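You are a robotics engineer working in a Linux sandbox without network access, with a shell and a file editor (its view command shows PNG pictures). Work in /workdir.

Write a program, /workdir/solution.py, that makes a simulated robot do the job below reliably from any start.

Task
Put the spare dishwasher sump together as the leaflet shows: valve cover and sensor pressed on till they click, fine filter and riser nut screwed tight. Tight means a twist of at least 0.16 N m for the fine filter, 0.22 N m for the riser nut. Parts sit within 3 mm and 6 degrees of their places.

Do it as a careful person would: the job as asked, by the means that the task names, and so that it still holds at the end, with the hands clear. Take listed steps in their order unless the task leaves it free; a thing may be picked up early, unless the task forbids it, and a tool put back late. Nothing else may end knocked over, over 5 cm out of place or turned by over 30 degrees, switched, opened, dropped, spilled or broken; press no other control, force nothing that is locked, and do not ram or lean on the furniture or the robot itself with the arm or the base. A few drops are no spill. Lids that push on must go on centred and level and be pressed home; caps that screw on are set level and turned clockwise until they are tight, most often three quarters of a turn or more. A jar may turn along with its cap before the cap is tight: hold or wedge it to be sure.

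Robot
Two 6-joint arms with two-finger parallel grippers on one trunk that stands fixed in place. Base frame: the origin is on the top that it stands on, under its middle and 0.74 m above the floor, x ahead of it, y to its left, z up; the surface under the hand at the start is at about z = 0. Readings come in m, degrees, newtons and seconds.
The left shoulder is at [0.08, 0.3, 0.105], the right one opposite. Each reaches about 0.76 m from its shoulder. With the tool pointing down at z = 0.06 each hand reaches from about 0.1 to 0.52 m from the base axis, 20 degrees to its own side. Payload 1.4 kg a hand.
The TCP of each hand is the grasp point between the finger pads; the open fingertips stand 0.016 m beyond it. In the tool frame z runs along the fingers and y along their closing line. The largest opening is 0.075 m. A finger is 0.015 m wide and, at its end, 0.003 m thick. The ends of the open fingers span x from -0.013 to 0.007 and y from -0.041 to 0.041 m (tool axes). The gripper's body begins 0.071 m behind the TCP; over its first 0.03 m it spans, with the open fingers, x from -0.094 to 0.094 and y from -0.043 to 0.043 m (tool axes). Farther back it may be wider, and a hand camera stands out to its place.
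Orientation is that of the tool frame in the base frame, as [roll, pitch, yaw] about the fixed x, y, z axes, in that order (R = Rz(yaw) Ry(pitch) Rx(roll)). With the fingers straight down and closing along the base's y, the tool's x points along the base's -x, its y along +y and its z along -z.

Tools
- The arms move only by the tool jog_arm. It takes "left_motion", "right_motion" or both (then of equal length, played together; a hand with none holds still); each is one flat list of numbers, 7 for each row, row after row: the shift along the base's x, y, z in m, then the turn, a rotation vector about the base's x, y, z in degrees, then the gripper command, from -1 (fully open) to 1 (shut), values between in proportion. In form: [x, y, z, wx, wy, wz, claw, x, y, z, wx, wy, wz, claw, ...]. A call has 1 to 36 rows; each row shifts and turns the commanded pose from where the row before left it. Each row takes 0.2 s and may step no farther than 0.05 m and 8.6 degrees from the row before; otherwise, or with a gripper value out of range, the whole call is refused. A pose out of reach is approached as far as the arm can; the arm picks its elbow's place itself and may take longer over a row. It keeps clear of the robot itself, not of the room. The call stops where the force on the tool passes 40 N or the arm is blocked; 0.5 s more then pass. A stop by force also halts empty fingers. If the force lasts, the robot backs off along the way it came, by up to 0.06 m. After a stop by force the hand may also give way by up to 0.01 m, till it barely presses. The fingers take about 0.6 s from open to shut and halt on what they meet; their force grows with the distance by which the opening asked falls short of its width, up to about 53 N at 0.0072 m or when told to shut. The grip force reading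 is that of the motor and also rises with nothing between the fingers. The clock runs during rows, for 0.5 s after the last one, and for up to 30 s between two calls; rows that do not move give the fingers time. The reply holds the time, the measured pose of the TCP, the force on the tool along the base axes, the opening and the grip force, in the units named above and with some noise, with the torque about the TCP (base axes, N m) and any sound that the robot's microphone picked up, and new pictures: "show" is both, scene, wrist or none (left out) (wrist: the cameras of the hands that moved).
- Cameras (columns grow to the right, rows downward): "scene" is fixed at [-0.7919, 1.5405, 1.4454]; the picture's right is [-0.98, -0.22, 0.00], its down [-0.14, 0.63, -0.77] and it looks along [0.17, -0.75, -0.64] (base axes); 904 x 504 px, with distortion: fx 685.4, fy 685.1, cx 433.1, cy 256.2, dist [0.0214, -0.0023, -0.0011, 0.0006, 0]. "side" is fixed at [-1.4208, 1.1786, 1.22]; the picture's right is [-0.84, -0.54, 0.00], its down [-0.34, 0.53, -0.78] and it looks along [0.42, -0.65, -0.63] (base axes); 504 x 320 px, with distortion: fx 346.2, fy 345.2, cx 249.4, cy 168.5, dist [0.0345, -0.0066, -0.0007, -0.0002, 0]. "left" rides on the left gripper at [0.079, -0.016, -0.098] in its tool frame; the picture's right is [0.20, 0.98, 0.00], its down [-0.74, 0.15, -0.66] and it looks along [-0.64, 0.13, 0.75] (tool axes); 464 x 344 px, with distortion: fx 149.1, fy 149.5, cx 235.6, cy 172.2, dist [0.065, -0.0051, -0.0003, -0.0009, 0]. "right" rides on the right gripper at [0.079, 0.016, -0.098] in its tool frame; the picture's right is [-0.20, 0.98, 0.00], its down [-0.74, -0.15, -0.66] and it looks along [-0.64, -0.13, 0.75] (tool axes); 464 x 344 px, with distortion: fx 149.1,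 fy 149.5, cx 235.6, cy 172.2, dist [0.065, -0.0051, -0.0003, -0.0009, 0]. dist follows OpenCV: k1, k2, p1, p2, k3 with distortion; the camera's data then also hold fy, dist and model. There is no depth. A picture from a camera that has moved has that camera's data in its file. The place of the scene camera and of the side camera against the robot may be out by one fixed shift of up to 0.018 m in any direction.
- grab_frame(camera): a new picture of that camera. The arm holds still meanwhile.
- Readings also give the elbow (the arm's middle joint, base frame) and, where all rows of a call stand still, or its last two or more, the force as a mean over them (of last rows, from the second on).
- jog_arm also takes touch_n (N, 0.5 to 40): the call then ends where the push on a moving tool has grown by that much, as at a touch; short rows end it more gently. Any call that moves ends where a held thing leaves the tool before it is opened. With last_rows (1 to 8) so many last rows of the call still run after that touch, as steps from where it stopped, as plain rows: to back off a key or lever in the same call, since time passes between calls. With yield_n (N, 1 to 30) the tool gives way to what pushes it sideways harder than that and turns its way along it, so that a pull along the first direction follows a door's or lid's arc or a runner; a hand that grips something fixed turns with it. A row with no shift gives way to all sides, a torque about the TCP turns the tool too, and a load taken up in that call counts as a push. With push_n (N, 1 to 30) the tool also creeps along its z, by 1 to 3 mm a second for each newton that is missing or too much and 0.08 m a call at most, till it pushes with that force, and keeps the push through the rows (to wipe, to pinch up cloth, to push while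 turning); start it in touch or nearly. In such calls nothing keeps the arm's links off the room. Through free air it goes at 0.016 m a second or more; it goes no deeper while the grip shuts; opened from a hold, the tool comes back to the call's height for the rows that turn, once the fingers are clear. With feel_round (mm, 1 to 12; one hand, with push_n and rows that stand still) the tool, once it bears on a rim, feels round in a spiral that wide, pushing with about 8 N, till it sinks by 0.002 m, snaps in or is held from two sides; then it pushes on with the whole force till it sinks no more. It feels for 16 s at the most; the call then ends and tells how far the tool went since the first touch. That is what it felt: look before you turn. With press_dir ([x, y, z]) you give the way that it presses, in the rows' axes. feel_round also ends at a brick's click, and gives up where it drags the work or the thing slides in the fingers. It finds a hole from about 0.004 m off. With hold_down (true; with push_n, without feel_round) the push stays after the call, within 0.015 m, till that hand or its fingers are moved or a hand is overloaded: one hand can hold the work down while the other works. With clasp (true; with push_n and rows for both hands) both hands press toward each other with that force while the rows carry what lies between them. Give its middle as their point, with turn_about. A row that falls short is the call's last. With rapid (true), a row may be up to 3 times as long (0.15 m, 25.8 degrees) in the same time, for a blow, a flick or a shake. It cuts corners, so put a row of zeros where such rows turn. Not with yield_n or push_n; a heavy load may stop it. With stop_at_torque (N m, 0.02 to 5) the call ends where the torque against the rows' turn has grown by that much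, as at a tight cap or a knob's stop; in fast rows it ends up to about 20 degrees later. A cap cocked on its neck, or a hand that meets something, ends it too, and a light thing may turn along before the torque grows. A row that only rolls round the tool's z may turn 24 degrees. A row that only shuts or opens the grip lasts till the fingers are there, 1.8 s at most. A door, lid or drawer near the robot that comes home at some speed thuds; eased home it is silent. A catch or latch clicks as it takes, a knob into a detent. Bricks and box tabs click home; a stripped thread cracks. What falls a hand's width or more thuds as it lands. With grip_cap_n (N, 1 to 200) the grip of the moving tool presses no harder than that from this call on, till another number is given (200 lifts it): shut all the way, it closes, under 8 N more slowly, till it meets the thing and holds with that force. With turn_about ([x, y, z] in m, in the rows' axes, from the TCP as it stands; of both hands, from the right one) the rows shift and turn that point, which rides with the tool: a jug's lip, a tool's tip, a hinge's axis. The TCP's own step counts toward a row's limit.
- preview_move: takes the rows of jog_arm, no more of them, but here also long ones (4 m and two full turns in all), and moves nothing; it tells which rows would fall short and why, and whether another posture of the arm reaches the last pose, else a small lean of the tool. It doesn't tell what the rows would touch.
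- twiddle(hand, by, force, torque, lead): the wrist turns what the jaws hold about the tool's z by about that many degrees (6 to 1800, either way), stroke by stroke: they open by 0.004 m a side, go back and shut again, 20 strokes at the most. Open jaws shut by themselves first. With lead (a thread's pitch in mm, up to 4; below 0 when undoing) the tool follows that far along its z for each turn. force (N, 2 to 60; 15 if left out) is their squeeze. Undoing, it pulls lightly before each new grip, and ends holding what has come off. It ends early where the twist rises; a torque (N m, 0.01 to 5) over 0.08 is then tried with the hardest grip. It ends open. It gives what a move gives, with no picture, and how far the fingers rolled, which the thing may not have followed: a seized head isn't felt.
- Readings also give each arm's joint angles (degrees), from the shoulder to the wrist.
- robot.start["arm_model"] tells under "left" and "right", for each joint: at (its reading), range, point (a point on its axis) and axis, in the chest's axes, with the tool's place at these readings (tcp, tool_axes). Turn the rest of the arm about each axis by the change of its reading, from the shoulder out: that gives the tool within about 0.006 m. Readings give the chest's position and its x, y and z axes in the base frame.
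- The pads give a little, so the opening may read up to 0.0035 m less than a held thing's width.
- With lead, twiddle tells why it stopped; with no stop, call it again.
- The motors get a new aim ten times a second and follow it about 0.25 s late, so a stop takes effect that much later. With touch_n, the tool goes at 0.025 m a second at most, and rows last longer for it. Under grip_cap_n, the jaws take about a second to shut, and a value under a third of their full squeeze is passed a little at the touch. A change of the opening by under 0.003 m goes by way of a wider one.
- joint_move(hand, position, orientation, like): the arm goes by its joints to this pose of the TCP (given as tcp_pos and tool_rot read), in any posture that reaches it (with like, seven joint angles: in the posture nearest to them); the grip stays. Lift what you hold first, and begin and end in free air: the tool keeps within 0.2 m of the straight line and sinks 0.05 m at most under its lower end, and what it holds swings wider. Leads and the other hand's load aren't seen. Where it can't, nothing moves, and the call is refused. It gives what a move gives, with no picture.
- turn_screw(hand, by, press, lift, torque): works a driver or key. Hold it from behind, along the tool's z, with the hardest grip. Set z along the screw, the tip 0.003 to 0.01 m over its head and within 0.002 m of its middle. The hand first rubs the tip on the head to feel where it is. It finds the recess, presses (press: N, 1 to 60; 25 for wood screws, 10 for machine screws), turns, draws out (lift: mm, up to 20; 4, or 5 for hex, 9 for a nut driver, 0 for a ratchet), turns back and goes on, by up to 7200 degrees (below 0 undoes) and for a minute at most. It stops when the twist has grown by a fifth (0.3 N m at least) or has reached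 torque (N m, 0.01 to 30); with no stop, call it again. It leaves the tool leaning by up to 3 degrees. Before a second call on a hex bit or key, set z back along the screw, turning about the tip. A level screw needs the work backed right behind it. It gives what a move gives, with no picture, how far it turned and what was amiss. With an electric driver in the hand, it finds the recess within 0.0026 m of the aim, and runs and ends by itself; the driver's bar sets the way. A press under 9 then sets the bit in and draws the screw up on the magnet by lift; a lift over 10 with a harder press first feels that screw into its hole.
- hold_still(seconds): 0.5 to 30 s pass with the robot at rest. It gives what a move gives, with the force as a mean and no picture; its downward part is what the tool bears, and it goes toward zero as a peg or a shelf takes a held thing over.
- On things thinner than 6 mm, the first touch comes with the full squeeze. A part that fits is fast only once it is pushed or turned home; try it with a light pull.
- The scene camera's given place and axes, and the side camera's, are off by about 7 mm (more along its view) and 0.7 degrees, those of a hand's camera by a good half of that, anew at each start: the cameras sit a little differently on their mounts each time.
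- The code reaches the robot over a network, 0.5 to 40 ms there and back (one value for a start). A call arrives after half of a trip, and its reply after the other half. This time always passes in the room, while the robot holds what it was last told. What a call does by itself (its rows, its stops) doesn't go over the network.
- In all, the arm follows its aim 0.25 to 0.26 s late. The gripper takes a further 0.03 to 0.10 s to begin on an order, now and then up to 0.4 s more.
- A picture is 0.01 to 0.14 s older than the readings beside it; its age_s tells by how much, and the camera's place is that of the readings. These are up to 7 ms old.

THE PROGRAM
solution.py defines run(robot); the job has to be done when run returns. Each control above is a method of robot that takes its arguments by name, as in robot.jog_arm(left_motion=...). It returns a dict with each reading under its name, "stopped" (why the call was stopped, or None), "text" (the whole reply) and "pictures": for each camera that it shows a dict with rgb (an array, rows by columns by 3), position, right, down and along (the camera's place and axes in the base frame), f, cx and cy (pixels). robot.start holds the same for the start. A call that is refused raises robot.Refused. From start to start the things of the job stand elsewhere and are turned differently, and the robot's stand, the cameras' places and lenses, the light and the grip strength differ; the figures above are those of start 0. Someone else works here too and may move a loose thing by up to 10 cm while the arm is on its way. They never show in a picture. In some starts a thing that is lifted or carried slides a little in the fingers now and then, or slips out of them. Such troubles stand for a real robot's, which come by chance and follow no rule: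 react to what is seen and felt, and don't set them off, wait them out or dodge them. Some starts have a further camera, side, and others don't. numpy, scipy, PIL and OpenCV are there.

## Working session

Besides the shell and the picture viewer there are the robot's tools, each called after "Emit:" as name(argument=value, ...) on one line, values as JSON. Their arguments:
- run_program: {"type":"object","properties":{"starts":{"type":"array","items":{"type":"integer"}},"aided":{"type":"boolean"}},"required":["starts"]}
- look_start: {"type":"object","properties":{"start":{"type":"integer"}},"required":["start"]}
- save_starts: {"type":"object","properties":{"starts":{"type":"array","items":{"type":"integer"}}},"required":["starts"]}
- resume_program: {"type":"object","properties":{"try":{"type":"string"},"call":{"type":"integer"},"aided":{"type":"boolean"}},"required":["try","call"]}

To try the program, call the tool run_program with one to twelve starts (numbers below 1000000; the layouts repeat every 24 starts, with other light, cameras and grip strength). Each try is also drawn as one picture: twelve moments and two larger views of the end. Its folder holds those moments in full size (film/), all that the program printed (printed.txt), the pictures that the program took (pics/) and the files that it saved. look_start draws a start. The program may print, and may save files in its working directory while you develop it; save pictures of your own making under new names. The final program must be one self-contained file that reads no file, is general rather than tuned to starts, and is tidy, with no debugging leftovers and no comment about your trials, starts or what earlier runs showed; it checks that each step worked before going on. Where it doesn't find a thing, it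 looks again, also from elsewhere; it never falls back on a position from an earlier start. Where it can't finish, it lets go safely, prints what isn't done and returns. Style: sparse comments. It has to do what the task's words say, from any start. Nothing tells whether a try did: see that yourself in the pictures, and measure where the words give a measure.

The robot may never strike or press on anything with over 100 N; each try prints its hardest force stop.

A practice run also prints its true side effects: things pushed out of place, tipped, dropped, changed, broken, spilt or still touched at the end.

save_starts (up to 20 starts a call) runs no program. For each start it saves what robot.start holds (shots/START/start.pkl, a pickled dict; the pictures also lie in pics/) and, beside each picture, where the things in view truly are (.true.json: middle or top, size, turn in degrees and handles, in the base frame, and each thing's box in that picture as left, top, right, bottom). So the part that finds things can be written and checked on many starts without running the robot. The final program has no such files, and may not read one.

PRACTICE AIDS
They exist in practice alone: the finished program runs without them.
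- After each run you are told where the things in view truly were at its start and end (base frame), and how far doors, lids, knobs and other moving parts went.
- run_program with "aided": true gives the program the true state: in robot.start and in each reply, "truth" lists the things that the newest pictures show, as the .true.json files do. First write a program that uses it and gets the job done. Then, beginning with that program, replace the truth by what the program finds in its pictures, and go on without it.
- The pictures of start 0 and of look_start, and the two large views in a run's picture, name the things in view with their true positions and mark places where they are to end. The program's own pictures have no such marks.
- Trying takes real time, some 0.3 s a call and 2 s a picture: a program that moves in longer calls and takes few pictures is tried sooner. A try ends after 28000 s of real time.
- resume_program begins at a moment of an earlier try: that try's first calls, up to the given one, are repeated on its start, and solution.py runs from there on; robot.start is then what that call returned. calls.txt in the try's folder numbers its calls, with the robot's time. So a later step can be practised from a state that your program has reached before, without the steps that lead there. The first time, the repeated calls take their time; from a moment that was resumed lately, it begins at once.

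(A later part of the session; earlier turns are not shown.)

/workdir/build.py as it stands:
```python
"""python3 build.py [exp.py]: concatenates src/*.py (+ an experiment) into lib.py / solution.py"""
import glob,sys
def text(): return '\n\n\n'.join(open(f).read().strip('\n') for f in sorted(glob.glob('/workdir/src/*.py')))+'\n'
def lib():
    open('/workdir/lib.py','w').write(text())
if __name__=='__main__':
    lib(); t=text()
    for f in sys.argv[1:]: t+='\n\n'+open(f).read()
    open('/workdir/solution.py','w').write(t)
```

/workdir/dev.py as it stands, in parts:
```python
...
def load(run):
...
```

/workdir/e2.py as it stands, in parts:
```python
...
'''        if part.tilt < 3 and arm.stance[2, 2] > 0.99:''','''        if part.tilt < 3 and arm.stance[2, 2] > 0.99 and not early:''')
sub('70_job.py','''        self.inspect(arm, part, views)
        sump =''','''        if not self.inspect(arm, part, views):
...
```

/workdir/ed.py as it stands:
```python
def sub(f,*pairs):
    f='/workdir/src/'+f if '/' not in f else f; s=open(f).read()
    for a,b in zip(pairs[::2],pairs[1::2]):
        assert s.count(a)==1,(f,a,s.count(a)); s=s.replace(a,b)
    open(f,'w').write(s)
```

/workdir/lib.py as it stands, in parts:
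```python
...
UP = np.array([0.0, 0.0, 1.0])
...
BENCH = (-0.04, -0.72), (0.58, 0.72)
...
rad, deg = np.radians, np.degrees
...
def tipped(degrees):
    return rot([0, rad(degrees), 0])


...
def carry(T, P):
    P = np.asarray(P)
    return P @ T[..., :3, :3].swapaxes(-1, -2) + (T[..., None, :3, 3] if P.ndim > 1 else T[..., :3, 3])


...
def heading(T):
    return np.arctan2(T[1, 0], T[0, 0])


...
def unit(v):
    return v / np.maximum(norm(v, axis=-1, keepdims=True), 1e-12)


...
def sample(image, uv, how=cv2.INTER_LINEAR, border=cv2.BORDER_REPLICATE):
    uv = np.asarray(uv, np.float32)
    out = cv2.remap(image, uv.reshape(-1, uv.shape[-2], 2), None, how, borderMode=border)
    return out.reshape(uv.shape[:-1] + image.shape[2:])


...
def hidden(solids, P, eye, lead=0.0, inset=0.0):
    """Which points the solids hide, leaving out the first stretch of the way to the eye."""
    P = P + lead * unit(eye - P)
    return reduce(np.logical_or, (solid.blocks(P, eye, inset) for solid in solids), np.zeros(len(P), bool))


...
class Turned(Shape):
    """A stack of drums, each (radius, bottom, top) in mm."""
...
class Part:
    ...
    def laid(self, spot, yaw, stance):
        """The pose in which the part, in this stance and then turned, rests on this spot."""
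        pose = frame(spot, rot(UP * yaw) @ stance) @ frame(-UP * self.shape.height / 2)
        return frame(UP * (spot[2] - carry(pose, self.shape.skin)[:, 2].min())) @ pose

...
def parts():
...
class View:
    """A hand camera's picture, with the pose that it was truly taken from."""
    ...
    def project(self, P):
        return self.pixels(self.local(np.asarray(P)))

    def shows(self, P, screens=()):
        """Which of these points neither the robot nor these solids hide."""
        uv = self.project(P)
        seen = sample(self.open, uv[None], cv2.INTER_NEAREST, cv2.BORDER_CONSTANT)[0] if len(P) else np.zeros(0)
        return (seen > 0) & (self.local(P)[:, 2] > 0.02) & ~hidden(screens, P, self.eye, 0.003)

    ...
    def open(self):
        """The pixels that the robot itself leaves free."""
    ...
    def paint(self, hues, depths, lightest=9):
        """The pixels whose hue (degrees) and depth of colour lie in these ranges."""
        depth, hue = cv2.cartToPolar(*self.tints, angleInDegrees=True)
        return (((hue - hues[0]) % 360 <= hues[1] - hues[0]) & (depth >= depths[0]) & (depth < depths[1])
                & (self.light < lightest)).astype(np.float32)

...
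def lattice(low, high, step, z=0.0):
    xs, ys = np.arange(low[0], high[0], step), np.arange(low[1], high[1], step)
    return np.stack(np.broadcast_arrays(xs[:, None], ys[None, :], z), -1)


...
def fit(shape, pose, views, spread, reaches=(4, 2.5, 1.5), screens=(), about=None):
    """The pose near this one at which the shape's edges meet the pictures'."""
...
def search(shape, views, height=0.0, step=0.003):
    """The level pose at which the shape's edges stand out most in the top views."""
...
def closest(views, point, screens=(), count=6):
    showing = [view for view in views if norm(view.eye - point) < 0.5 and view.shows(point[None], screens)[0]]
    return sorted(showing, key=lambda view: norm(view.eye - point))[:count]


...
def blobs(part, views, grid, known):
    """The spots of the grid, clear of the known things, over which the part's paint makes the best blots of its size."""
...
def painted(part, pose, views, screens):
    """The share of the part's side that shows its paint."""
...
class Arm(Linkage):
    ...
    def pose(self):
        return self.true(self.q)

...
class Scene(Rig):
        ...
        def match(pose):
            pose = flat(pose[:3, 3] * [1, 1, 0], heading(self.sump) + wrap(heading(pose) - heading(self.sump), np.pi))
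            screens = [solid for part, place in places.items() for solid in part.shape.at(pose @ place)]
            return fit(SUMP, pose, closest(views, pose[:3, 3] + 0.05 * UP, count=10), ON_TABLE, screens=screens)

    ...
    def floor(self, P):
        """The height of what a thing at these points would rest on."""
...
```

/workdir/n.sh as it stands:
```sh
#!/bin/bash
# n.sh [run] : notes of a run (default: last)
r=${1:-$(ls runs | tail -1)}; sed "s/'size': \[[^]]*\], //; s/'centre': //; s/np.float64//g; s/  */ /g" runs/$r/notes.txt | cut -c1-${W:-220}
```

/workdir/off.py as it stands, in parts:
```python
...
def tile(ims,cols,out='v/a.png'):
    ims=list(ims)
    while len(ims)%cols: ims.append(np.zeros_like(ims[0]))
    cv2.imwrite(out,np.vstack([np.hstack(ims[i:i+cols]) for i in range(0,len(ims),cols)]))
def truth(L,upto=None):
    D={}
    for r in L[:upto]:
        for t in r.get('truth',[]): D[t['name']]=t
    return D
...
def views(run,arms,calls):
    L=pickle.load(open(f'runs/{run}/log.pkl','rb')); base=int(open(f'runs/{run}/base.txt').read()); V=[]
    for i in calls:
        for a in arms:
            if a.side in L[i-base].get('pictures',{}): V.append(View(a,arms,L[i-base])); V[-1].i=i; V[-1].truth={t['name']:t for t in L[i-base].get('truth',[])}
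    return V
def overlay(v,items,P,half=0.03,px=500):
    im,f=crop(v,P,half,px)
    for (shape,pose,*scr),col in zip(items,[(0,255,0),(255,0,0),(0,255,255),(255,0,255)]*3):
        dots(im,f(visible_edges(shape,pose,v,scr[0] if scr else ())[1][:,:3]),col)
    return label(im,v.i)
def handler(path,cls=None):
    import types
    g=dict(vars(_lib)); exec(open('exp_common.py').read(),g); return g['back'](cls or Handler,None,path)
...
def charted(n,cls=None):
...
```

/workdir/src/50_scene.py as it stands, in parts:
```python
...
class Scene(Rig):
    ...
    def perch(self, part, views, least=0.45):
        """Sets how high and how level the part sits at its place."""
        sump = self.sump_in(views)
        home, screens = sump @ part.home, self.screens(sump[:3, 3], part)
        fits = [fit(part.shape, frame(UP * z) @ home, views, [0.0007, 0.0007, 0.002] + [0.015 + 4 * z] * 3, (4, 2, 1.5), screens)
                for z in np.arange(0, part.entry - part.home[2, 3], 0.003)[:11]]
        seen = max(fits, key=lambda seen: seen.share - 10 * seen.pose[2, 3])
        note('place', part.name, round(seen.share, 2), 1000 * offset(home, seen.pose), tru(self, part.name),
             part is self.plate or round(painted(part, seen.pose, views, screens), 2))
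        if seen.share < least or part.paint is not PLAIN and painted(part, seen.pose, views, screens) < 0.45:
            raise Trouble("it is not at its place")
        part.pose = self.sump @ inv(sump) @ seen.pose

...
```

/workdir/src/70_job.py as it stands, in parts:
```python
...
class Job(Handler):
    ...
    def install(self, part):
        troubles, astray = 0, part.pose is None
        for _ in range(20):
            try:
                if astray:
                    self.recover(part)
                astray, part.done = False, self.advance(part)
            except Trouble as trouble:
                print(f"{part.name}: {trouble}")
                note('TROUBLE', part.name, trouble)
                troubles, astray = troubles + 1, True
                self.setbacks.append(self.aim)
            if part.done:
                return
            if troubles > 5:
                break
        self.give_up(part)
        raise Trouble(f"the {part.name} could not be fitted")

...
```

```bash
cd /workdir && cat > t62.py <<'E'
# forces right after the seal's release, over all runs
import pickle,sys,glob,numpy as np,re
np.set_printoptions(precision=1,suppress=True,linewidth=190)
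for d in sorted(glob.glob('runs/029_*')+glob.glob('runs/03[02]_*')):
    notes=open(d+'/notes.txt').read().split('\n'); L=pickle.load(open(d+'/log.pkl','rb')); C=pickle.load(open(d+'/calls.pkl','rb'))
    n=[int(l.split()[0]) for l in notes if ' draw ' in l][0]
    c=C[n][1]; side='left' if 'left_motion' in c else 'right'
    z=[re.search(r"'centre': \[(.*?)\].*'tilt': (\d+)",l) for l in notes if 'place riser seal' in l]
    print(d[5:],n,*[np.array(L[k][side+'_contact_force']) for k in (n,n+1,n+2,n+3)],L[n+2][side+'_grip_force'],L[n+2][side+'_grip_width'],[(m.group(1).split(',')[2],m.group(2)) for m in z if m])
E
python3 t62.py
```

```text
029_start72 65 [-1.3 -1.   1.4] [-0.5 -0.7  0.4] [ 0.1 -0.3 -0.5] [ 0.2  0.  -0.3] 0.0 0.0164 [(' 0.057', '0'), (' 0.057', '0')]
029_start73 63 [ 0.5 -1.3  1.1] [ 0.4 -0.9  0.5] [-0.2  0.6  0. ] [-1.1  1.  -0.4] 0.0 0.0154 [(' 0.08', '19'), (' 0.079', '16'), (' 0.057', '0')]
029_start75 63 [-3.   0.2  5.3] [-0.7  0.1  2.9] [-1.7  0.2  3.5] [ 0.7 -0.2 -0.8] 0.1 0.0156 [(' 0.08', '29'), (' 0.078', '18'), (' 0.057', '0')]
029_start77 58 [-0.7  1.7 -0.3] [-0.1 -0.1  0.2] [1.1 0.  0.4] [ 0.6  0.2 -1. ] 0.1 0.016 [(' 0.08', '21'), (' 0.057', '0')]
029_start80 60 [-1.5  0.2 -0.1] [-0.2 -0.5  0.1] [-0.1 -1.   2. ] [ 0.9  0.2 -1.3] 0.1 0.0156 [(' 0.08', '20'), (' 0.057', '0')]
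029_start83 61 [-1.8  0.7  5.2] [ 0.6 -0.8  0.7] [-1.5  1.4  1.7] [ 0.9 -0.9  0.2] 0.1 0.0155 [(' 0.08', '22'), (' 0.057', '0')]
029_start84 65 [-0.4  1.4  0.8] [ 0.6 -0.8  0.5] [ 0.6 -0.4  0.1] [-0.6  1.9 -1. ] 0.1 0.0154 [(' 0.079', '21'), (' 0.078', '15'), (' 0.057', '0')]
029_start85 66 [-2.6  2.   1.6] [-0.3  0.1  3. ] [-0.1 -0.1  1.9] [ 0.5  0.3 -0.6] 0.0 0.0154 [(' 0.08', '19'), (' 0.057', '0')]
030_start87 68 [-3.8  0.5  7.5] [-3.6  1.5  6.7] [-3.1  0.1  6. ] [-1.   0.7 -1.6] 0.3 0.0155 [(' 0.079', '16'), (' 0.057', '0')]
030_start88 65 [-3.1  0.3  5.3] [-2.4  0.3  4.9] [-1.2  0.2 -0.7] [-1.   0.9 -2.3] 0.2 0.0155 [(' 0.08', '28'), (' 0.079', '19'), (' 0.057', '0')]
030_start90 64 [-1.7  1.5  0.1] [0.1 0.2 0.8] [-0.1 -0.2  0.5] [ 0.5 -0.3 -0.4] 0.0 0.0154 [(' 0.079', '17'), (' 0.057', '0')]
030_start91 66 [-3.4  2.3 -0.2] [ 1.1 -1.1  1.9] [ 0.2 -1.5  2.7] [0.5 0.3 0.6] 0.1 0.0154 [(' 0.078', '15'), (' 0.057', '0')]
030_start93 61 [-1.3  0.9  0. ] [ 0.9 -1.9  0.6] [-0.1  0.2 -0.1] [-0.3  0.3 -0.9] 0.0 0.0153 [(' 0.079', '20'), (' 0.057', '0')]
030_start94 64 [-3.8  1.1  6.9] [-1.4 -0.3  4.5] [-1.  -0.9  3.8] [ 0.1  0.5 -0.2] 0.0 0.0156 [(' 0.08', '19'), (' 0.057', '0')]
030_start95 64 [-0.3 -0.9  0.4] [ 0.5 -1.9  0.9] [ 0.6 -0.1 -0.2] [ 0.   0.2 -1.1] 0.1 0.0156 [(' 0.078', '16'), (' 0.057', '0')]
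030_start98 61 [-4.5  1.6  7.1] [-2.3  1.   5.7] [-1.9  1.2  1.6] [ 0.7  0.5 -1.8] 0.0 0.0154 [(' 0.08', '22'), (' 0.077', '13'), (' 0.057', '0')]
032_start100 64 [-1.9  1.7  0.7] [ 0.2 -0.7  1.7] [0.3 0.1 0.2] [ 0.5  0.7 -1.7] 0.0 0.0155 [(' 0.08', '19'), (' 0.057', '0')]
032_start102 71 [-4.5 -2.1  7.9] [-0.1 -0.8  1.2] [-0.5 -1.2  4.9] [-0.4  0.  -1.3] 0.3 0.0153 [(' 0.08', '20'), (' 0.057', '0')]
032_start103 65 [-3.8  2.5  7.6] [-2.9  1.2  4.2] [ 0.3 -0.6  0.8] [ 2.   0.  -0.4] 0.0 0.0152 [(' 0.08', '27'), (' 0.077', '13'), (' 0.057', '0'), (' 0.057', '0')]
032_start105 62 [-1.9  1.   0.2] [ 0.  -0.2  1.7] [-0.3 -0.6  0.3] [ 0.  -1.4  0.4] 0.0 0.0155 [(' 0.079', '18'), (' 0.057', '0')]
032_start106 66 [-1.  -0.5  1.3] [0.2 0.5 2.1] [-0.6 -0.4  1.5] [ 0.6 -0.4  0. ] 0.0 0.0157 [(' 0.08', '21'), (' 0.057', '0'), (' 0.057', '0'), (' 0.057', '0')]
032_start109 60 [-2.4  1.6  4.7] [-1.1  1.8  5.5] [-0.1 -0.2  1.3] [ 0.5 -0.1 -1.2] 0.1 0.0156 [(' 0.08', '29'), (' 0.079', '19'), (' 0.057', '0'), (' 0.057', '0')]
032_start120 70 [-2.4  1.6  3.7] [-1.5  1.5  4.7] [-0.2  0.3 -0.4] [-0.5  0.8 -0.1] 0.0 0.0152 [(' 0.08', '25'), (' 0.078', '13'), (' 0.057', '0')]
032_start97 62 [-2.7  1.7  2.3] [-0.3 -0.5  1.8] [-0.4 -0.8  1.2] [-1.  -0.6 -0.5] 0.0 0.0159 [(' 0.079', '17'), (' 0.057', '0')]
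```

```bash
cd /workdir && python3 - <<'E'
from ed import sub
sub('50_scene.py','painted(part, seen.pose, views, screens) < 0.45:','painted(part, seen.pose, views, screens) < 0.3:')
sub('70_job.py','''            if part.done:
                return
''','''            if part.done:
                part.pose = self.sump @ part.home
                return
''')
E
W=150 ./n.sh 032_start105 | grep -v ' spot ' | awk '$1>=385 && $1<=500' | cut -c1-130 | awk 'NR<28 || NR>62'; W=170 ./n.sh 032_start100 | grep -v ' spot ' | awk '$1>=95 && $1<=275'
```

```text
385 peck [-1. 0.2 1. 1. -1.7 1. ] [ 0.8 -0.8 3.1]
386 more [-1.3 -0.1 1.2 2.4 8.7 1.5] [2.4 0.2 4.8]
387 peck [ 1.2 -0.4 1. 1. -1.7 1. ] [ 1.2 -1.1 3. ]
388 more [ 1.1 -0.3 1.2 1. 0. 1.1] [ 1.6 -0.7 6.4]
389 peck [-0.6 0.7 1.1 0.8 1.7 -2.4] [2.4 0.3 3.9]
390 more [-0.6 0.9 1.3 0.8 3.4 -2.3] [ 0.7 -0.8 6.3]
391 peck [-0.7 -0.6 1. 2.5 7. -3.9] [ 0.7 -0.5 4.7]
392 more [-0.7 -0.6 1.2 2.5 7. -3.9] [ 0.8 -0.5 5.4]
393 peck [ 1.5 -0.9 1.2 -4. -10.5 -2.9] [ 1.2 -0.6 3.8]
394 more [ 1.6 -0.5 1.4 -4.1 -7. -1. ] [1. 0.4 6. ]
395 peck [-1.9 0.6 0.6 -1. 6.8 3.2] [-1.2 -0.3 3.2]
396 peck [ 1.7 -0.7 1.1 -0.6 -5.2 2.6] [ 1. -0.4 2.6]
397 more [ 1.7 -0.4 1.3 -0.9 3.5 4.7] [0.8 0. 5.1]
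398 peck [-0.3 0.3 1.3 -0.7 -3.5 2.6] [2.2 0.2 3.7]
399 more [-0.3 0.9 1.1 -1.2 10.3 3.3] [ 1.4 -0.1 5.1]
400 peck [-0.9 0.2 1.1 -1. 5.1 1.3] [1.4 0.2 2. ]
401 more [-1. 0. 1.3 -1. 5.1 1.3] [0.5 0.1 5.4]
402 peck [ 1.6 0.5 1. -0.9 1.7 1.1] [-0.7 -0.7 3.4]
403 more [ 1.6 0.1 1.1 -1. 5.1 -0.4] [0.7 0.2 4.3]
404 peck [-1.2 0.4 1.1 -1. 5.1 -2.2] [-0.1 -1.3 2.9]
405 more [-1.3 0.7 1.3 0.7 5.1 -2.2] [ 1.5 -0.4 5.2]
406 peck [ 0.8 -1. 1.1 -0.6 -6.9 -2.8] [ 1.1 -0.9 3.4]
407 more [ 0.7 -0.9 1.3 -0.7 -1.8 -2.5] [ 1. -0.7 5.5]
408 peck [ 0.2 0.5 0.9 2.7 -1.7 -2.5] [ 0.6 -0.1 3. ]
409 more [ 0.2 0.6 1.1 2.5 5.2 -2.2] [ 0. -0.2 5.4]
410 peck [-1.6 0. 0.8 2.6 1.8 -2.4] [0.3 0. 4. ]
411 more [-1.7 0.1 0.9 2.6 3.5 -0.5] [0.9 0.3 5.8]
447 more [ 0.6 -0.4 1.3 0.8 6.9 3.1] [ 1. -0.6 5.3]
448 peck [0.1 1.6 1.3 0.8 3.4 1.2] [0.8 0.3 3.2]
449 more [-0.1 1.5 1.5 0.7 5.1 -0.4] [ 1.7 -1.4 5.2]
450 peck [-2. 0.2 0.7 0.8 5.1 -0.4] [ 0.4 -0.7 3.4]
451 peck [ 2.1 -1.2 1.1 1.1 -3.4 -0.9] [ 0.6 -0.1 2.7]
452 more [ 2. -1.3 1.2 0.9 1.8 -0.6] [ 1.4 -0.2 5.3]
452 TROUBLE fine filter it does not go in
452 KEEP
455 inhand 0.95 [ -3.2 1. 0.6 -18.2 -44.5 -0.3] 0.0522 (array([ 4.8, -1.6, 0.3]), 3)
457 setdown [ 0.5 0.2 0.4 3.5 -1.4 -2.2] fine filter {[0.145, 0.059, 0.034], 'tilt': 1}
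463 find_sump 0.71 [ 0.4 0.1 1.3 0.6 -1.9 -1.8]
463 KEEP
465 hover fine filter 0.97 [-1. -0.5 0.4 0.1 -0.1 0. ]
469 down [ 0.5 0.4 -1.7 1.1 1.6 6.9]
474 grip 0.0524 60.1 [-0.1 0.5 0.1 2.1 -4.6 1.6]
476 inhand 0.94 [-0.4 0.3 -0.3 -0.9 2.4 0.1] 0.0524 (array([ 5. , -1.1, -0.3]), 0)
478 inhand 0.7 [-0.5 -0.3 1.2 4.9 6.8 0.2] 0.0524 (array([ 3.3, -1.1, 0.9]), 1)
478 sump 0.66 [ 0.8 0.6 0.4 -0.3 0. 2.8]
482 peck [-0.2 1. 3.9 1.9 6.1 -1.2] [ 1.5 -0.4 0.4]
488 peck [-0.2 -0.1 3.9 2.1 2.2 0.5] [ 0.5 -0.4 0.5]
490 in [ 0.3 0.1 -1.2 -0.7 4.8 -0.5] [-0.8 -0.5 0.2]
493 sump 0.62 [ 0.3 0.5 0. -0.4 -0.1 0.6]
493 place fine filter 0.7 [-0.3 -0.8 0.3 6.2 -2.7 0. ] {[0.334, 0.233, 0.051], 'tilt': 0} 0.96
493 KEEP
500 stroke 0.0521 119 [ 0.3 -0.6 -1.9] [ 0.4 -1.2 -0.6] [ 18. -35. 5.] 
97 hover water sensor 0.83 [-0.4 0.2 -0.1 -0.1 0. -9.7]
102 down [-0.9 -1.8 -3.9 -5.8 2.6 0. ]
104 grip 0.0181 37.2 [ 0.4 0.8 0.4 -2.6 1.5 -1.8]
107 inhand 0.68 [-0.3 -1.2 -0.2 -7.9 -1. 8.2] 0.0181 (array([-7.5, 2.1, 0.4]), 90)
109 setdown [-0.3 0.5 -0.1 1.2 -0.9 -1.3] water sensor {[0.253, 0.002, 0.012], 'tilt': 89}
118 find water sensor (array([261.4, -2.4, 13.5]), (179.99589156962261))
118 KEEP
120 hover water sensor 0.29 [ 4.9 1.9 -0. 0. 0. 0. ]
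128 find water sensor (array([260.5, -0.6, 12.3]), (78.35151940259718))
128 KEEP
131 hover water sensor 0.61 [ 0. -0. -0. 0. 0. 2.4]
134 down [ 0.1 -0.9 -1.3 -1.2 -2.5 1.8]
136 grip 0.0144 38.2 [0.3 0.2 1.1 3.5 0.3 0.1]
138 inhand 0.43 [ 0.2 -0. -1. -0.9 -96.1 -3.7] 0.0144 (array([-7.9, 3.2, -1.1]), 90)
140 inhand 0.63 [ -0.9 -0.4 -0.1 -1.1 -28.2 -7.8] 0.0144 (array([-7.8, 2.2, -0.2]), 102)
142 setdown [-0.4 0.1 0.8 1.3 1. -0.3] water sensor {[0.252, 0.002, 0.012], 'tilt': 94}
151 find water sensor (array([259. , -0.7, 17.9]), (179.9962518346053))
151 KEEP
153 hover water sensor 0.67 [ 0.2 -0.8 -0. -0. 0. 0. ]
159 down [-0.4 0.7 -1.1 2.8 1.1 1.2]
161 TROUBLE water sensor the fingers missed it
161 KEEP
166 find_sump 0.82 [ 0.2 0.3 0.1 0.1 -2.4 1.1]
174 find water sensor (array([373.8, 6.9, 12.2]), (85.93000745698878))
174 KEEP
174 extract 1.088 0.03266 -2.365 [0. 0. 0.]
177 hover water sensor 0.52 [ 1.1 -0.6 -0.1 0.1 0. -2.5]
180 down [-0.2 0.1 1.2 -4. 2.3 1. ]
182 grip 0.0192 36.7 [-0.1 0.1 2.2 4.2 -3.1 -1.3]
185 inhand 0.63 [-1.2 0.3 0.4 -9.3 6.7 -4.3] 0.0192 (array([-8.5, 0.6, 0.3]), 87)
187 setdown [-0.2 0.7 -2. 1.6 -1.5 2.5] water sensor {[0.252, 0.001, 0.013], 'tilt': 88}
196 find water sensor (array([258.5, 2.3, 13.5]), (179.999927655592))
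196 KEEP
199 hover water sensor 0.21 [ 4.4 3.4 0. -0. 0. -0. ]
206 find water sensor (array([258.9, -0.1, 12.1]), (87.74248344567351))
206 KEEP
209 hover water sensor 0.62 [-0.7 0.8 -0.1 -0.1 -0. 6.4]
215 down [-0.2 -1.3 -5. -9.4 5.9 -1.3]
217 grip 0.0144 37.5 [ 1.1 0.7 1.8 0.8 -4. 0.3]
219 inhand 0.69 [-1.5 -0.6 -0.8 -3. 30.4 -6.8] 0.0144 (array([-7.4, -0.2, -1.2]), 90)
221 inhand 0.62 [-0.1 0.1 -0.2 -0.7 22.8 -2.2] 0.0144 (array([-6.5, -0.2, -1. ]), 92)
223 setdown [ 0.2 -0. 0.8 1.7 2.4 -4.7] water sensor {[0.213, -0.04, 0.012], 'tilt': 89}
232 find water sensor (array([221.2, -41.8, 12.4]), (93.19217440656021))
232 KEEP
234 hover water sensor 0.57 [ 0.9 -0. -0.2 -0.1 -0. 24.2]
236 down [ 0. -0.2 0.8 -8.9 -4.1 -2.1]
240 grip 0.0148 37.6 [ 0.6 0.3 -0.7 3. -1.7 2.8]
242 inhand 0.51 [ 0.1 0.3 0.3 -6. 8.6 -3.1] 0.0148 (array([-8. , 2.1, -1. ]), 90)
244 inhand 0.39 [ 0.6 -0.1 0.3 -3.9 1.1 -3.1] 0.0144 (array([-10. , 1.5, 0.1]), 10)
246 setdown [ 0.3 0.1 -0.9 0.7 5.6 6. ] water sensor {[0.211, -0.039, 0.014], 'tilt': 10}
254 find water sensor (array([219.7, -39.3, 13.5]), (4.00455336570039e-06))
254 KEEP
256 hover water sensor 0.71 [ 0. -1.3 -0.1 0. -0.1 -0. ]
262 down [-0.3 -0.8 -3.1 3.6 0.9 0.1]
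267 grip 0.0144 38.4 [ 0.4 -0. -1.2 4.2 -0.9 -1.5]
269 inhand 0.45 [ -1.1 0.1 0.3 -16.8 -75.8 -0.6] 0.0144 (array([-5.9, 3.1, 0.4]), 0)
271 inhand 0.6 [ 0.8 0.4 -0.1 -33.2 30.6 -1.1] 0.0144 (array([-9.7, 2.1, 1.1]), 4)
271 sump 0.86 [ 0.1 -0.7 -0.1 -1.5 -0.7 -4.7]
273 peck [-1.2 -0.2 2.1 -0.4 -0.5 -1.2] [0. 0.5 1.5]
274 more [-0.9 0.1 5.7 -0.3 -0.6 -1.2] [-0.4 -0.1 0.8]
```

```bash
cd /workdir && W=170 ./n.sh 032_start100 | grep ' spot ' | awk '$1>=100 && $1<=260'; cat > t63.py <<'E'
from off import *
run,st=sys.argv[1],int(sys.argv[2]); calls=eval(sys.argv[3]); name=sys.argv[4]
S=handler(f'runs/{run}/state_{st}.pkl',Job); V=views(run,S.arms,calls); p=[p for p in S.parts if name in p.name][0]
T=[v.truth[p.name] for v in V if p.name in v.truth][-1]; print(T, p.middle, p.tilt)
tile([overlay(v,[(p.shape,p.pose)],p.middle,0.025,400) for v in V],3)
E
python3 t63.py 032_start100 118 "range(110,119)" sensor
```

```text
118 spot water sensor 0 [260. 0. 4.] 0.53 0.93 -0.9972
128 spot water sensor 0 [260. 0. 4.] 0.44 0.9 0.02762
128 spot water sensor 0.01 [263. 0. 14.] 0.42 0.91 -0.9992
128 spot water sensor 0.006 [263. 0. 10.] 0.62 0.88 0.2019
151 spot water sensor 0 [260. 0. 4.] 0.51 0.98 -0.9939
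151 spot water sensor 0.01 [260. 0. 14.] 0.62 0.99 -0.9973
174 spot water sensor 0 [374. 6. 4.] 0.56 0.9 0.07098
196 spot riser nut 0 [ 452. -105. 0.] 0.76 0.82 0.9998
196 spot water sensor 0 [260. 0. 4.] 0.55 0.91 -0.9998
206 spot water sensor 0 [260. 0. 4.] 0.53 0.82 0.03939
232 spot water sensor 0 [221. -42. 4.] 0.52 0.88 -0.05569
254 spot water sensor 0 [221. -39. 4.] 0.6 0.98 1
{'name': 'water sensor', 'centre': [0.253, 0.002, 0.012], 'size': [0.016, 0.016, 0.019], 'yaw': -169.0, 'tilt': 90, 'foot_top_z': [0.002, 0.021]} [ 0.3 -0.   0. ] 179.99589156962261
```

View /workdir/v/a.png

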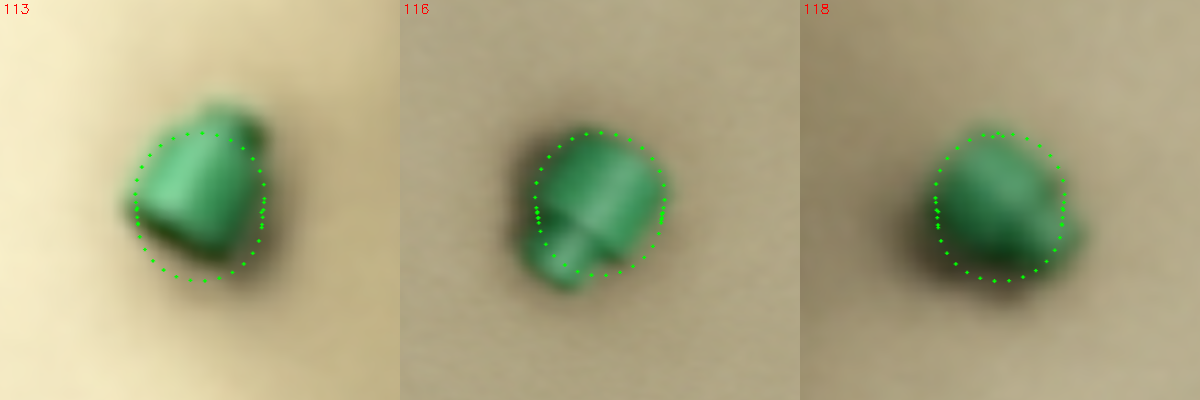

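```bash
cd /workdir && cat > t64.py <<'E'
# collect find events with truth -> finds.pkl
from off import *
import re
out=[]
for d in sorted(glob.glob('runs/02[5789]_*')+glob.glob('runs/03*')):
    run=d[5:]
    if not os.path.exists(d+'/notes.txt'): continue
    ev=[(int(l.split()[0]),' '.join(l.split()[2:4])) for l in open(d+'/notes.txt') if re.match(r'\d+ find (?!sieve)',l)]
    if not ev: continue
    L=pickle.load(open(d+'/log.pkl','rb')); base=int(open(d+'/base.txt').read()); st=sorted(int(s.split('_')[-1][:-4]) for s in glob.glob(d+'/state_*.pkl'))
    for n,name in ev:
        s=[k for k in st if k>=n] or st[-1:]
        pics=[i for i in range(max(base+1,n-14),n+1) if L[i-base].get('pictures')][-3:]
        T=[t for i in pics for t in L[i-base].get('truth',[]) if t['name']==name]
        sump=[t for r in L for t in r.get('truth',[]) if t['name']=='spare sump unit']
        if not T or not sump or norm(np.array(T[0]['centre'])-T[-1]['centre'])>0.003: continue
        out.append((run,s[0],name,[L[i-base] for i in pics],T[-1],sump[-1]))
pickle.dump(out,open('finds.pkl','wb')); print(len(out))
for o in out: print(o[0],o[1],o[2],o[4]['centre'],o[4].get('tilt'))
E
python3 t64.py | awk '{printf "%s; ", $0} END {print ""}' | cut -c1-6000
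```

```text
120; 025_start28 127 water sensor [0.246, -0.006, 0.012] 90; 025_start32 265 fine filter [0.33, -0.123, 0.038] 0; 025_start32 277 fine filter [0.33, -0.123, 0.038] 0; 025_start32 287 fine filter [0.33, -0.123, 0.038] 0; 025_start32 296 fine filter [0.33, -0.123, 0.038] 0; 025_start32 337 fine filter [0.33, -0.123, 0.038] 0; 025_start32 351 fine filter [0.33, -0.123, 0.038] 0; 025_start32 361 fine filter [0.33, -0.123, 0.038] 0; 025_start33 110 water sensor [0.182, -0.042, 0.01] 180; 025_start33 130 water sensor [0.182, -0.042, 0.01] 180; 025_start33 150 water sensor [0.182, -0.042, 0.01] 180; 025_start33 170 water sensor [0.182, -0.042, 0.01] 180; 025_start33 202 water sensor [0.162, -0.038, 0.01] 180; 025_start33 226 water sensor [0.164, -0.029, 0.008] 90; 025_start33 254 water sensor [0.165, -0.022, 0.01] 0; 025_start33 276 water sensor [0.173, 0.034, 0.008] 90; 025_start33 276 water sensor [0.164, 0.036, 0.008] 90; 025_start34 134 valve cover [0.323, -0.396, 0.008] 0; 025_start34 172 valve cover [0.323, -0.396, 0.008] 0; 025_start34 214 valve cover [0.323, -0.396, 0.008] 0; 025_start34 223 valve cover [0.323, -0.396, 0.008] 0; 025_start34 260 valve cover [0.323, -0.396, 0.008] 0; 025_start34 272 valve cover [0.323, -0.396, 0.008] 0; 025_start34 310 valve cover [0.323, -0.396, 0.008] 0; 025_start34 352 valve cover [0.323, -0.396, 0.008] 0; 025_start34 472 valve cover [0.166, 0.038, 0.012] 15; 025_start34 472 valve cover [0.166, 0.038, 0.012] 15; 027_start50 82 riser seal [0.32, 0.086, 0.061] 134; 027_start50 120 riser seal [0.32, 0.086, 0.061] 134; 027_start50 164 riser seal [0.32, 0.086, 0.061] 134; 027_start50 207 riser seal [0.32, 0.086, 0.061] 134; 027_start50 251 riser seal [0.32, 0.086, 0.061] 134; 027_start50 251 riser seal [0.32, 0.086, 0.061] 134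; 027_start52 117 water sensor [0.253, 0.003, 0.012] 90; 027_start52 139 water sensor [0.251, 0.003, 0.012] 90; 027_start52 147 water sensor [0.251, 0.003, 0.012] 90; 027_start52 177 water sensor [0.251, 0.001, 0.012] 90; 027_start52 237 water sensor [0.253, 0.003, 0.012] 90; 027_start52 264 water sensor [0.251, 0.002, 0.012] 90; 027_start52 291 water sensor [0.252, 0.003, 0.012] 90; 027_start52 322 water sensor [0.252, 0.002, 0.012] 90; 027_start52 322 water sensor [0.252, 0.005, 0.012] 90; 027_start54 75 riser seal [0.223, 0.037, 0.016] 0; 027_start57 111 water sensor [0.182, -0.042, 0.01] 180; 027_start57 135 water sensor [0.165, -0.043, 0.008] 90; 027_start57 158 water sensor [0.166, -0.041, 0.01] 0; 027_start57 168 water sensor [0.174, 0.057, 0.01] 0; 027_start62 125 water sensor [0.159, 0.056, 0.008] 90; 027_start62 148 water sensor [0.12, 0.08, 0.01] 0; 028_start52 120 water sensor [0.253, 0.005, 0.012] 90; 028_start52 143 water sensor [0.212, -0.038, 0.012] 90; 028_start52 163 water sensor [0.212, -0.035, 0.014] 0; 028_start52 479 coarse strainer [0.095, 0.133, 0.024] 80; 028_start52 521 coarse strainer [0.095, 0.133, 0.024] 80; 028_start52 533 coarse strainer [0.095, 0.133, 0.024] 80; 028_start52 586 coarse strainer [0.098, 0.138, 0.023] 80; 028_start52 598 coarse strainer [0.098, 0.138, 0.023] 80; 028_start52 598 coarse strainer [0.098, 0.138, 0.023] 80; 028_start65 367 coarse strainer [0.14, -0.05, 0.025] 0; 028_start68 122 water sensor [0.145, 0.043, 0.008] 90; 028_start68 144 water sensor [0.136, 0.101, 0.008] 90; 028_start68 197 water sensor [0.136, 0.101, 0.008] 90; 028_start68 233 water sensor [0.136, 0.101, 0.008] 90; 028_start68 255 water sensor [0.136, 0.101, 0.008] 90; 028_start68 308 water sensor [0.136, 0.101, 0.008] 90; 028_start74 223 riser nut [0.101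, -0.131, 0.009] 0; 028_start74 244 riser nut [0.101, -0.131, 0.009] 0; 028_start74 258 riser nut [0.101, -0.131, 0.009] 0; 028_start74 279 riser nut [0.101, -0.131, 0.009] 0; 028_start74 303 riser nut [0.101, -0.131, 0.009] 0; 029_start72 409 coarse strainer [0.209, 0.018, 0.025] 180; 029_start72 421 coarse strainer [0.209, 0.018, 0.025] 180; 029_start72 459 coarse strainer [0.209, 0.018, 0.025] 180; 029_start72 499 coarse strainer [0.209, 0.018, 0.025] 180; 029_start72 557 coarse strainer [0.209, 0.018, 0.025] 180; 029_start72 598 coarse strainer [0.209, 0.018, 0.025] 180; 029_start73 334 fine filter [0.242, 0.242, 0.051] 0; 029_start73 366 fine filter [0.242, 0.242, 0.048] 0; 029_start73 402 fine filter [0.242, 0.242, 0.048] 0; 029_start73 446 fine filter [0.242, 0.242, 0.048] 0; 029_start73 491 fine filter [0.242, 0.242, 0.048] 0; 029_start73 503 fine filter [0.242, 0.242, 0.048] 0; 029_start77 100 water sensor [0.04, -0.132, 0.01] 0; 029_start85 144 valve cover [0.106, 0.225, 0.008] 0; 029_start85 152 valve cover [0.106, 0.225, 0.008] 0; 029_start85 160 valve cover [0.106, 0.225, 0.008] 0; 029_start85 168 valve cover [0.106, 0.225, 0.008] 0; 029_start85 176 valve cover [0.106, 0.225, 0.008] 0; 030_start88 118 water sensor [0.178, -0.039, 0.008] 90; 030_start88 139 water sensor [0.181, 0.001, 0.01] 0; 030_start90 357 riser nut [0.315, 0.103, 0.073] 0; 030_start90 390 riser nut [0.315, 0.103, 0.073] 0; 030_start90 401 riser nut [0.315, 0.103, 0.073] 0; 030_start90 433 riser nut [0.315, 0.103, 0.073] 0; 030_start90 444 riser nut [0.315, 0.103, 0.073] 0; 030_start94 179 valve cover [0.278, 0.178, 0.055] 31; 030_start94 254 valve cover [0.154, -0.016, 0.008] 0; 030_start94 458 fine filter [0.142, -0.077, 0.034] 0; 030_start98 135 valve ball [0.29, 0.142, 0.048] 128; 030_start98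 265 riser nut [0.091, -0.054, 0.009] 0; 032_start100 118 water sensor [0.253, 0.002, 0.012] 90; 032_start100 128 water sensor [0.253, 0.002, 0.012] 90; 032_start100 151 water sensor [0.253, 0.002, 0.012] 90; 032_start100 174 water sensor [0.367, 0.008, 0.012] 90; 032_start100 196 water sensor [0.251, 0.002, 0.012] 90; 032_start100 206 water sensor [0.251, 0.002, 0.012] 90; 032_start100 232 water sensor [0.213, -0.04, 0.012] 90; 032_start100 254 water sensor [0.212, -0.038, 0.014] 0; 032_start105 109 water sensor [0.165, 0.0, 0.008] 90; 032_start105 130 water sensor [0.168, -0.001, 0.01] 0; 03
```

```bash
cd /workdir && cat > t65.py <<'E'
# candidates of stance with their scores -> cands_K.pkl
from off import *
def iou(part,pose,views,screens,middle):
    both=either=0; size=1.1*max(part.shape.height,2*part.shape.radius)
    for view in views:
        across=Rotation.align_vectors([unit(view.eye-middle)],[UP])[0].as_matrix()
        P=middle+size*lattice((-1,-1),(1,1),0.05).reshape(-1,3)@across.T
        P=P[view.shows(P,screens)]
        if not len(P): continue
        a,b=hidden(part.shape.at(pose),P,view.eye,-0.1),sample(view.paint(*part.paint),view.project(P)[None])[0]
        both+=(a*b).sum(); either+=np.maximum(a,b).sum()
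    return both/max(either,1)
def cands(S,p,point,views,T,tag):
    screens=S.screens(point,p); near=closest(views,point+UP*p.shape.height,screens); shape=p.shape; out=[]
    body=shape if p.folds>2 else Turned(shape.steps,shape.colour)
    step,reaches=(20,(8,5,3,1.5)) if shape.height>0.03 else (40,(6,3,2,1.5))
    for tilt in p.rests:
        for yaw in rad(range(0,360 if tilt%180 else 1,step)):
            f=fit(body,p.laid(point,yaw,tipped(tilt)),near,[0.006,0.006,0.001,0.03,0.03,0.3*(0<tilt<180)],reaches,screens)
            out.append((tilt,deg(np.arccos(np.clip(f.pose[2,2],-1,1))),heading(f.pose),f.share,f.merit,f.odds,iou(p,f.pose,near,screens,point+UP*min(shape.height/2,shape.radius)),f.pose))
    return (tag,p.name,T,len(near),out)
def spots(S,p,views,at):
    grid=lattice(*BENCH,0.003); p.pose=None; grid[...,2]=S.floor(grid); B=blobs(p,views,grid,[])
    if len(B) and norm((B-at)[:,:2],axis=1).min()<0.025: return B[norm((B-at)[:,:2],axis=1).argmin()]
R=[]
if sys.argv[1]=='0':
    seen=set()
    for run,st,name,replies,T,U in pickle.load(open('finds.pkl','rb')):
        key=(run,name,tuple(np.round(T['centre'],2)))
        if (key in seen and 'sensor' not in name) or T['centre'][2]>0.045 or 'ball' in name or 'seal' in name: continue
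        seen.add(key)
        try: S=handler(f'runs/{run}/state_{st}.pkl',Job)
        except Exception as e: continue
        V=[View(a,S.arms,r) for r in replies for a in S.arms if a.side in r['pictures']]; p=[p for p in S.parts if p.name==name][0]
        at=np.array(T['centre'])-(np.array(U['centre'])-carry(S.sump,[0.0155,0,0.041]))*[1,1,0]; b=spots(S,p,V,at)
        if b is not None: R.append(cands(S,p,b,V,T,f'{run}@{st}'))
else:
    for n in range(24):
        S=charted(n)
        for p in S.parts[2:4]+S.parts[5:]:
            if p.name not in S.truth or norm(np.array(S.truth[p.name]['centre'])-S.first[p.name]['centre'])>0.005: continue
            keep=p.pose; b=spots(S,p,S.views,S.where(p))
            if b is not None: R.append(cands(S,p,b,S.views,S.truth[p.name],f'L{n}'))
            p.pose=keep
pickle.dump(R,open(f'cands_{sys.argv[1]}.pkl','wb')); print(len(R))
E
(timeout 570 python3 t65.py 0 & timeout 570 python3 t65.py 1; wait) 2>&1 | tail
```

```text
58
117
```

```bash
cd /workdir && cat > t66.py <<'E'
import pickle,numpy as np
R=pickle.load(open('cands_0.pkl','rb'))+pickle.load(open('cands_1.pkl','rb'))
rules={'merit':lambda c:c[4]*(1.3 if c[1]<37 and c[4]>0 else 1),'odds':lambda c:c[5],'iou':lambda c:c[6],'iou+.3share':lambda c:c[6]+.3*c[3],'iou+.5share':lambda c:c[6]+.5*c[3],'iou+share':lambda c:c[6]+c[3],'iou+.5share+up':lambda c:c[6]+.5*c[3]+0.02*(c[1]<37)}
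for k,f in rules.items():
    bad=[]
    for tag,name,T,n,C in R:
        c=max(C,key=f); t=T.get('tilt',0)
        if name=='riser nut': ok=abs(min(c[1],180-c[1])-min(t,180-t))<25
        else: ok=abs(c[1]-t)<25
        if not ok: bad.append(f"{tag} {name.split()[1][:4]} {t}->{c[1]:.0f}")
    print(k,len(bad),bad)
print()
for tag,name,T,n,C in R:
    if T.get('tilt',0)>20 or max(C,key=rules['iou'])[1]>30:
        print(tag,name.split()[1][:4],T.get('tilt'),n,*['%3d:%.2f/%.2f'%(c[0],c[6],c[3]) for t in sorted({c[0] for c in C}) for c in [max([c for c in C if c[0]==t],key=rules['iou+.5share'])]])
E
python3 t66.py
```

```text
merit 3 ['032_start100@118 sens 90->178', '032_start100@151 sens 90->178', '032_start100@196 sens 90->179']
odds 3 ['025_start34@472 cove 15->89', '032_start100@118 sens 90->178', '032_start100@196 sens 90->179']
iou 37 ['025_start33@110 sens 180->1', '025_start33@130 sens 180->1', '025_start33@150 sens 180->1', '025_start34@134 cove 0->90', '025_start34@472 cove 15->89', '027_start57@111 sens 180->1', '030_start94@254 cove 0->179', '032_start100@118 sens 90->0', '032_start100@151 sens 90->1', '032_start100@196 sens 90->0', '032_start106@152 cove 0->178', 'L0 cove 0->179', 'L1 nut 0->91', 'L2 cove 0->179', 'L2 stra 0->145', 'L4 stra 0->143', 'L6 stra 0->142', 'L7 cove 0->178', 'L8 cove 0->94', 'L8 stra 0->140', 'L9 sens 180->1', 'L9 cove 0->179', 'L9 nut 0->94', 'L10 cove 0->176', 'L11 stra 0->144', 'L12 nut 0->89', 'L12 stra 0->145', 'L13 cove 0->178', 'L14 nut 0->87', 'L16 cove 0->179', 'L16 stra 0->145', 'L17 cove 0->178', 'L17 stra 0->76', 'L18 stra 0->144', 'L20 stra 0->143', 'L22 nut 0->90', 'L22 stra 0->76']
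iou+.3share 12 ['025_start33@254 sens 0->179', '025_start34@134 cove 0->90', '025_start34@472 cove 15->89', '032_start100@118 sens 90->178', '032_start100@151 sens 90->178', '032_start100@196 sens 90->179', 'L1 sens 0->179', 'L8 sens 0->179', 'L10 sens 0->178', 'L12 sens 0->179', 'L17 sens 0->178', 'L23 sens 0->177']
iou+.5share 13 ['025_start33@254 sens 0->179', '025_start33@276 sens 90->178', '025_start34@134 cove 0->90', '025_start34@472 cove 15->89', '032_start100@118 sens 90->178', '032_start100@151 sens 90->178', '032_start100@196 sens 90->179', 'L1 sens 0->179', 'L8 sens 0->179', 'L10 sens 0->178', 'L12 sens 0->179', 'L17 sens 0->178', 'L23 sens 0->177']
iou+share 15 ['025_start33@254 sens 0->179', '025_start33@276 sens 90->178', '025_start33@276 sens 90->179', '025_start34@134 cove 0->90', '025_start34@472 cove 15->89', '032_start100@118 sens 90->178', '032_start100@151 sens 90->178', '032_start100@196 sens 90->179', 'L1 sens 0->179', 'L8 sens 0->179', 'L10 sens 0->178', 'L12 sens 0->179', 'L17 sens 0->178', 'L19 sens 0->178', 'L23 sens 0->177']
iou+.5share+up 9 ['025_start33@276 sens 90->178', '025_start34@134 cove 0->90', '025_start34@472 cove 15->89', '032_start100@118 sens 90->178', '032_start100@151 sens 90->178', '032_start100@196 sens 90->179', 'L8 sens 0->179', 'L10 sens 0->178', 'L12 sens 0->179']

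025_start28@127 sens 90 3   0:0.71/0.38  90:0.79/0.85 180:0.72/0.62
025_start33@110 sens 180 3   0:0.84/0.56  90:0.72/0.54 180:0.83/0.90
025_start33@130 sens 180 3   0:0.84/0.41  90:0.76/0.44 180:0.83/0.84
025_start33@150 sens 180 3   0:0.61/0.51  90:0.53/0.53 180:0.60/0.82
025_start33@170 sens 180 3   0:0.82/0.48  90:0.76/0.46 180:0.84/0.84
025_start33@202 sens 180 2   0:0.83/0.52  90:0.74/0.52 180:0.86/0.84
025_start33@226 sens 90 3   0:0.72/0.38  90:0.82/0.67 180:0.72/0.65
025_start33@276 sens 90 3   0:0.78/0.46  90:0.81/0.61 180:0.77/0.73
025_start33@276 sens 90 3   0:0.77/0.44  90:0.79/0.64 180:0.76/0.67
025_start34@134 cove 0 3   0:0.47/0.49  90:0.67/0.35 180:0.53/0.25
025_start34@472 cove 15 1   0:0.59/0.66  90:0.62/0.74 180:0.59/0.51
027_start52@117 sens 90 3   0:0.78/0.30  90:0.81/0.64 180:0.72/0.54
027_start52@139 sens 90 3   0:0.76/0.31  90:0.81/0.57 180:0.74/0.48
027_start52@147 sens 90 3   0:0.77/0.34  90:0.83/0.80 180:0.75/0.65
027_start52@177 sens 90 3   0:0.77/0.38  90:0.85/0.71 180:0.72/0.64
027_start52@264 sens 90 3   0:0.75/0.32  90:0.85/0.65 180:0.74/0.62
027_start52@291 sens 90 3   0:0.77/0.36  90:0.86/0.72 180:0.73/0.55
027_start52@322 sens 90 3   0:0.76/0.40  90:0.86/0.66 180:0.75/0.48
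027_start52@322 sens 90 3   0:0.76/0.37  90:0.86/0.73 180:0.75/0.60
027_start57@111 sens 180 3   0:0.82/0.47  90:0.72/0.48 180:0.80/0.81
027_start57@135 sens 90 3   0:0.76/0.42  90:0.82/0.86 180:0.74/0.60
027_start62@125 sens 90 3   0:0.75/0.34  90:0.85/0.72 180:0.72/0.64
028_start52@120 sens 90 3   0:0.76/0.35  90:0.86/0.66 180:0.77/0.60
028_start52@143 sens 90 3   0:0.74/0.35  90:0.84/0.68 180:0.69/0.63
028_start52@479 stra 80 1   0:0.65/0.45  79:0.76/0.82 143:0.66/0.53 180:0.59/0.26
028_start52@586 stra 80 1   0:0.65/0.50  79:0.78/0.75 143:0.67/0.52 180:0.63/0.27
028_start68@122 sens 90 3   0:0.74/0.38  90:0.80/0.82 180:0.74/0.67
028_start68@144 sens 90 3   0:0.73/0.40  90:0.80/0.67 180:0.70/0.55
028_start68@233 sens 90 3   0:0.62/0.34  90:0.88/0.99 180:0.77/0.61
028_start68@255 sens 90 3   0:0.71/0.33  90:0.83/0.80 180:0.70/0.56
030_start88@118 sens 90 3   0:0.76/0.35  90:0.81/0.69 180:0.69/0.44
030_start94@254 cove 0 3   0:0.85/0.75  90:0.70/0.35 180:0.85/0.44
032_start100@118 sens 90 3   0:0.77/0.33  90:0.77/0.36 180:0.75/0.55
032_start100@128 sens 90 3   0:0.75/0.30  90:0.78/0.43 180:0.74/0.43
032_start100@151 sens 90 3   0:0.80/0.38  90:0.79/0.45 180:0.78/0.53
032_start100@174 sens 90 2   0:0.72/0.22  90:0.82/0.56 180:0.65/0.36
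032_start100@196 sens 90 3   0:0.80/0.38  90:0.77/0.38 180:0.75/0.55
032_start100@206 sens 90 3   0:0.74/0.28  90:0.78/0.55 180:0.73/0.41
032_start100@232 sens 90 3   0:0.71/0.26  90:0.79/0.49 180:0.75/0.47
032_start105@109 sens 90 3   0:0.69/0.35  90:0.74/0.89 180:0.69/0.68
032_start106@152 cove 0 3   0:0.84/0.87  90:0.66/0.73 180:0.84/0.54
L0 cove 0 6   0:0.87/0.77  90:0.69/0.34 180:0.87/0.47
L1 nut 0 6   0:0.45/0.83  90:0.46/0.39
L2 cove 0 6   0:0.87/0.91  90:0.74/0.41 180:0.87/0.59
L2 stra 0 6   0:0.79/0.62  79:0.72/0.42 143:0.81/0.51 180:0.75/0.30
L4 sens 90 6   0:0.78/0.33  90:0.83/0.73 180:0.75/0.40
L4 stra 0 6   0:0.84/0.90  79:0.78/0.46 143:0.85/0.49 180:0.77/0.27
L6 stra 0 6   0:0.80/0.87  79:0.78/0.45 143:0.79/0.47 180:0.74/0.26
L7 cove 0 6   0:0.87/0.89  90:0.76/0.41 180:0.87/0.54
L8 cove 0 6   0:0.74/0.96  90:0.73/0.45 180:0.74/0.60
L8 stra 0 6   0:0.83/0.83  79:0.80/0.49 143:0.83/0.59 180:0.74/0.31
L9 sens 180 6   0:0.71/0.45  90:0.66/0.40 180:0.70/0.76
L9 cove 0 6   0:0.73/0.68  90:0.69/0.31 180:0.73/0.38
L9 nut 0 6   0:0.43/0.79  90:0.47/0.33
L10 cove 0 6   0:0.84/0.66  90:0.81/0.42 180:0.84/0.52
L11 stra 0 6   0:0.78/0.90  79:0.69/0.49 143:0.79/0.41 180:0.71/0.32
L12 nut 0 6   0:0.59/0.86  90:0.60/0.37
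L12 stra 0 6   0:0.85/0.83  79:0.78/0.43 143:0.82/0.55 180:0.75/0.29
L13 cove 0 6   0:0.43/0.79  90:0.41/0.30 180:0.43/0.46
L14 sens 90 6   0:0.75/0.32  90:0.86/0.82 180:0.74/0.49
L14 nut 0 6   0:0.64/0.93  90:0.65/0.32
L16 sens 90 6   0:0.76/0.31  90:0.82/0.56 180:0.75/0.61
L16 cove 0 6   0:0.85/0.82  90:0.76/0.36 180:0.85/0.45
L16 stra 0 6   0:0.84/0.89  79:0.75/0.45 143:0.85/0.51 180:0.80/0.36
L17 cove 0 6   0:0.83/0.79  90:0.70/0.29 180:0.83/0.50
L17 stra 0 5   0:0.63/0.70  79:0.67/0.42 143:0.66/0.53 180:0.55/0.35
L18 stra 0 6   0:0.87/0.85  79:0.75/0.47 143:0.87/0.59 180:0.81/0.31
L20 sens 90 6   0:0.77/0.34  90:0.83/0.58 180:0.77/0.59
L20 stra 0 6   0:0.83/0.90  79:0.76/0.59 143:0.85/0.48 180:0.75/0.29
L22 nut 0 6   0:0.58/0.88  90:0.61/0.33
L22 stra 0 6   0:0.58/0.78  79:0.55/0.45 143:0.59/0.43 180:0.54/0.30
```

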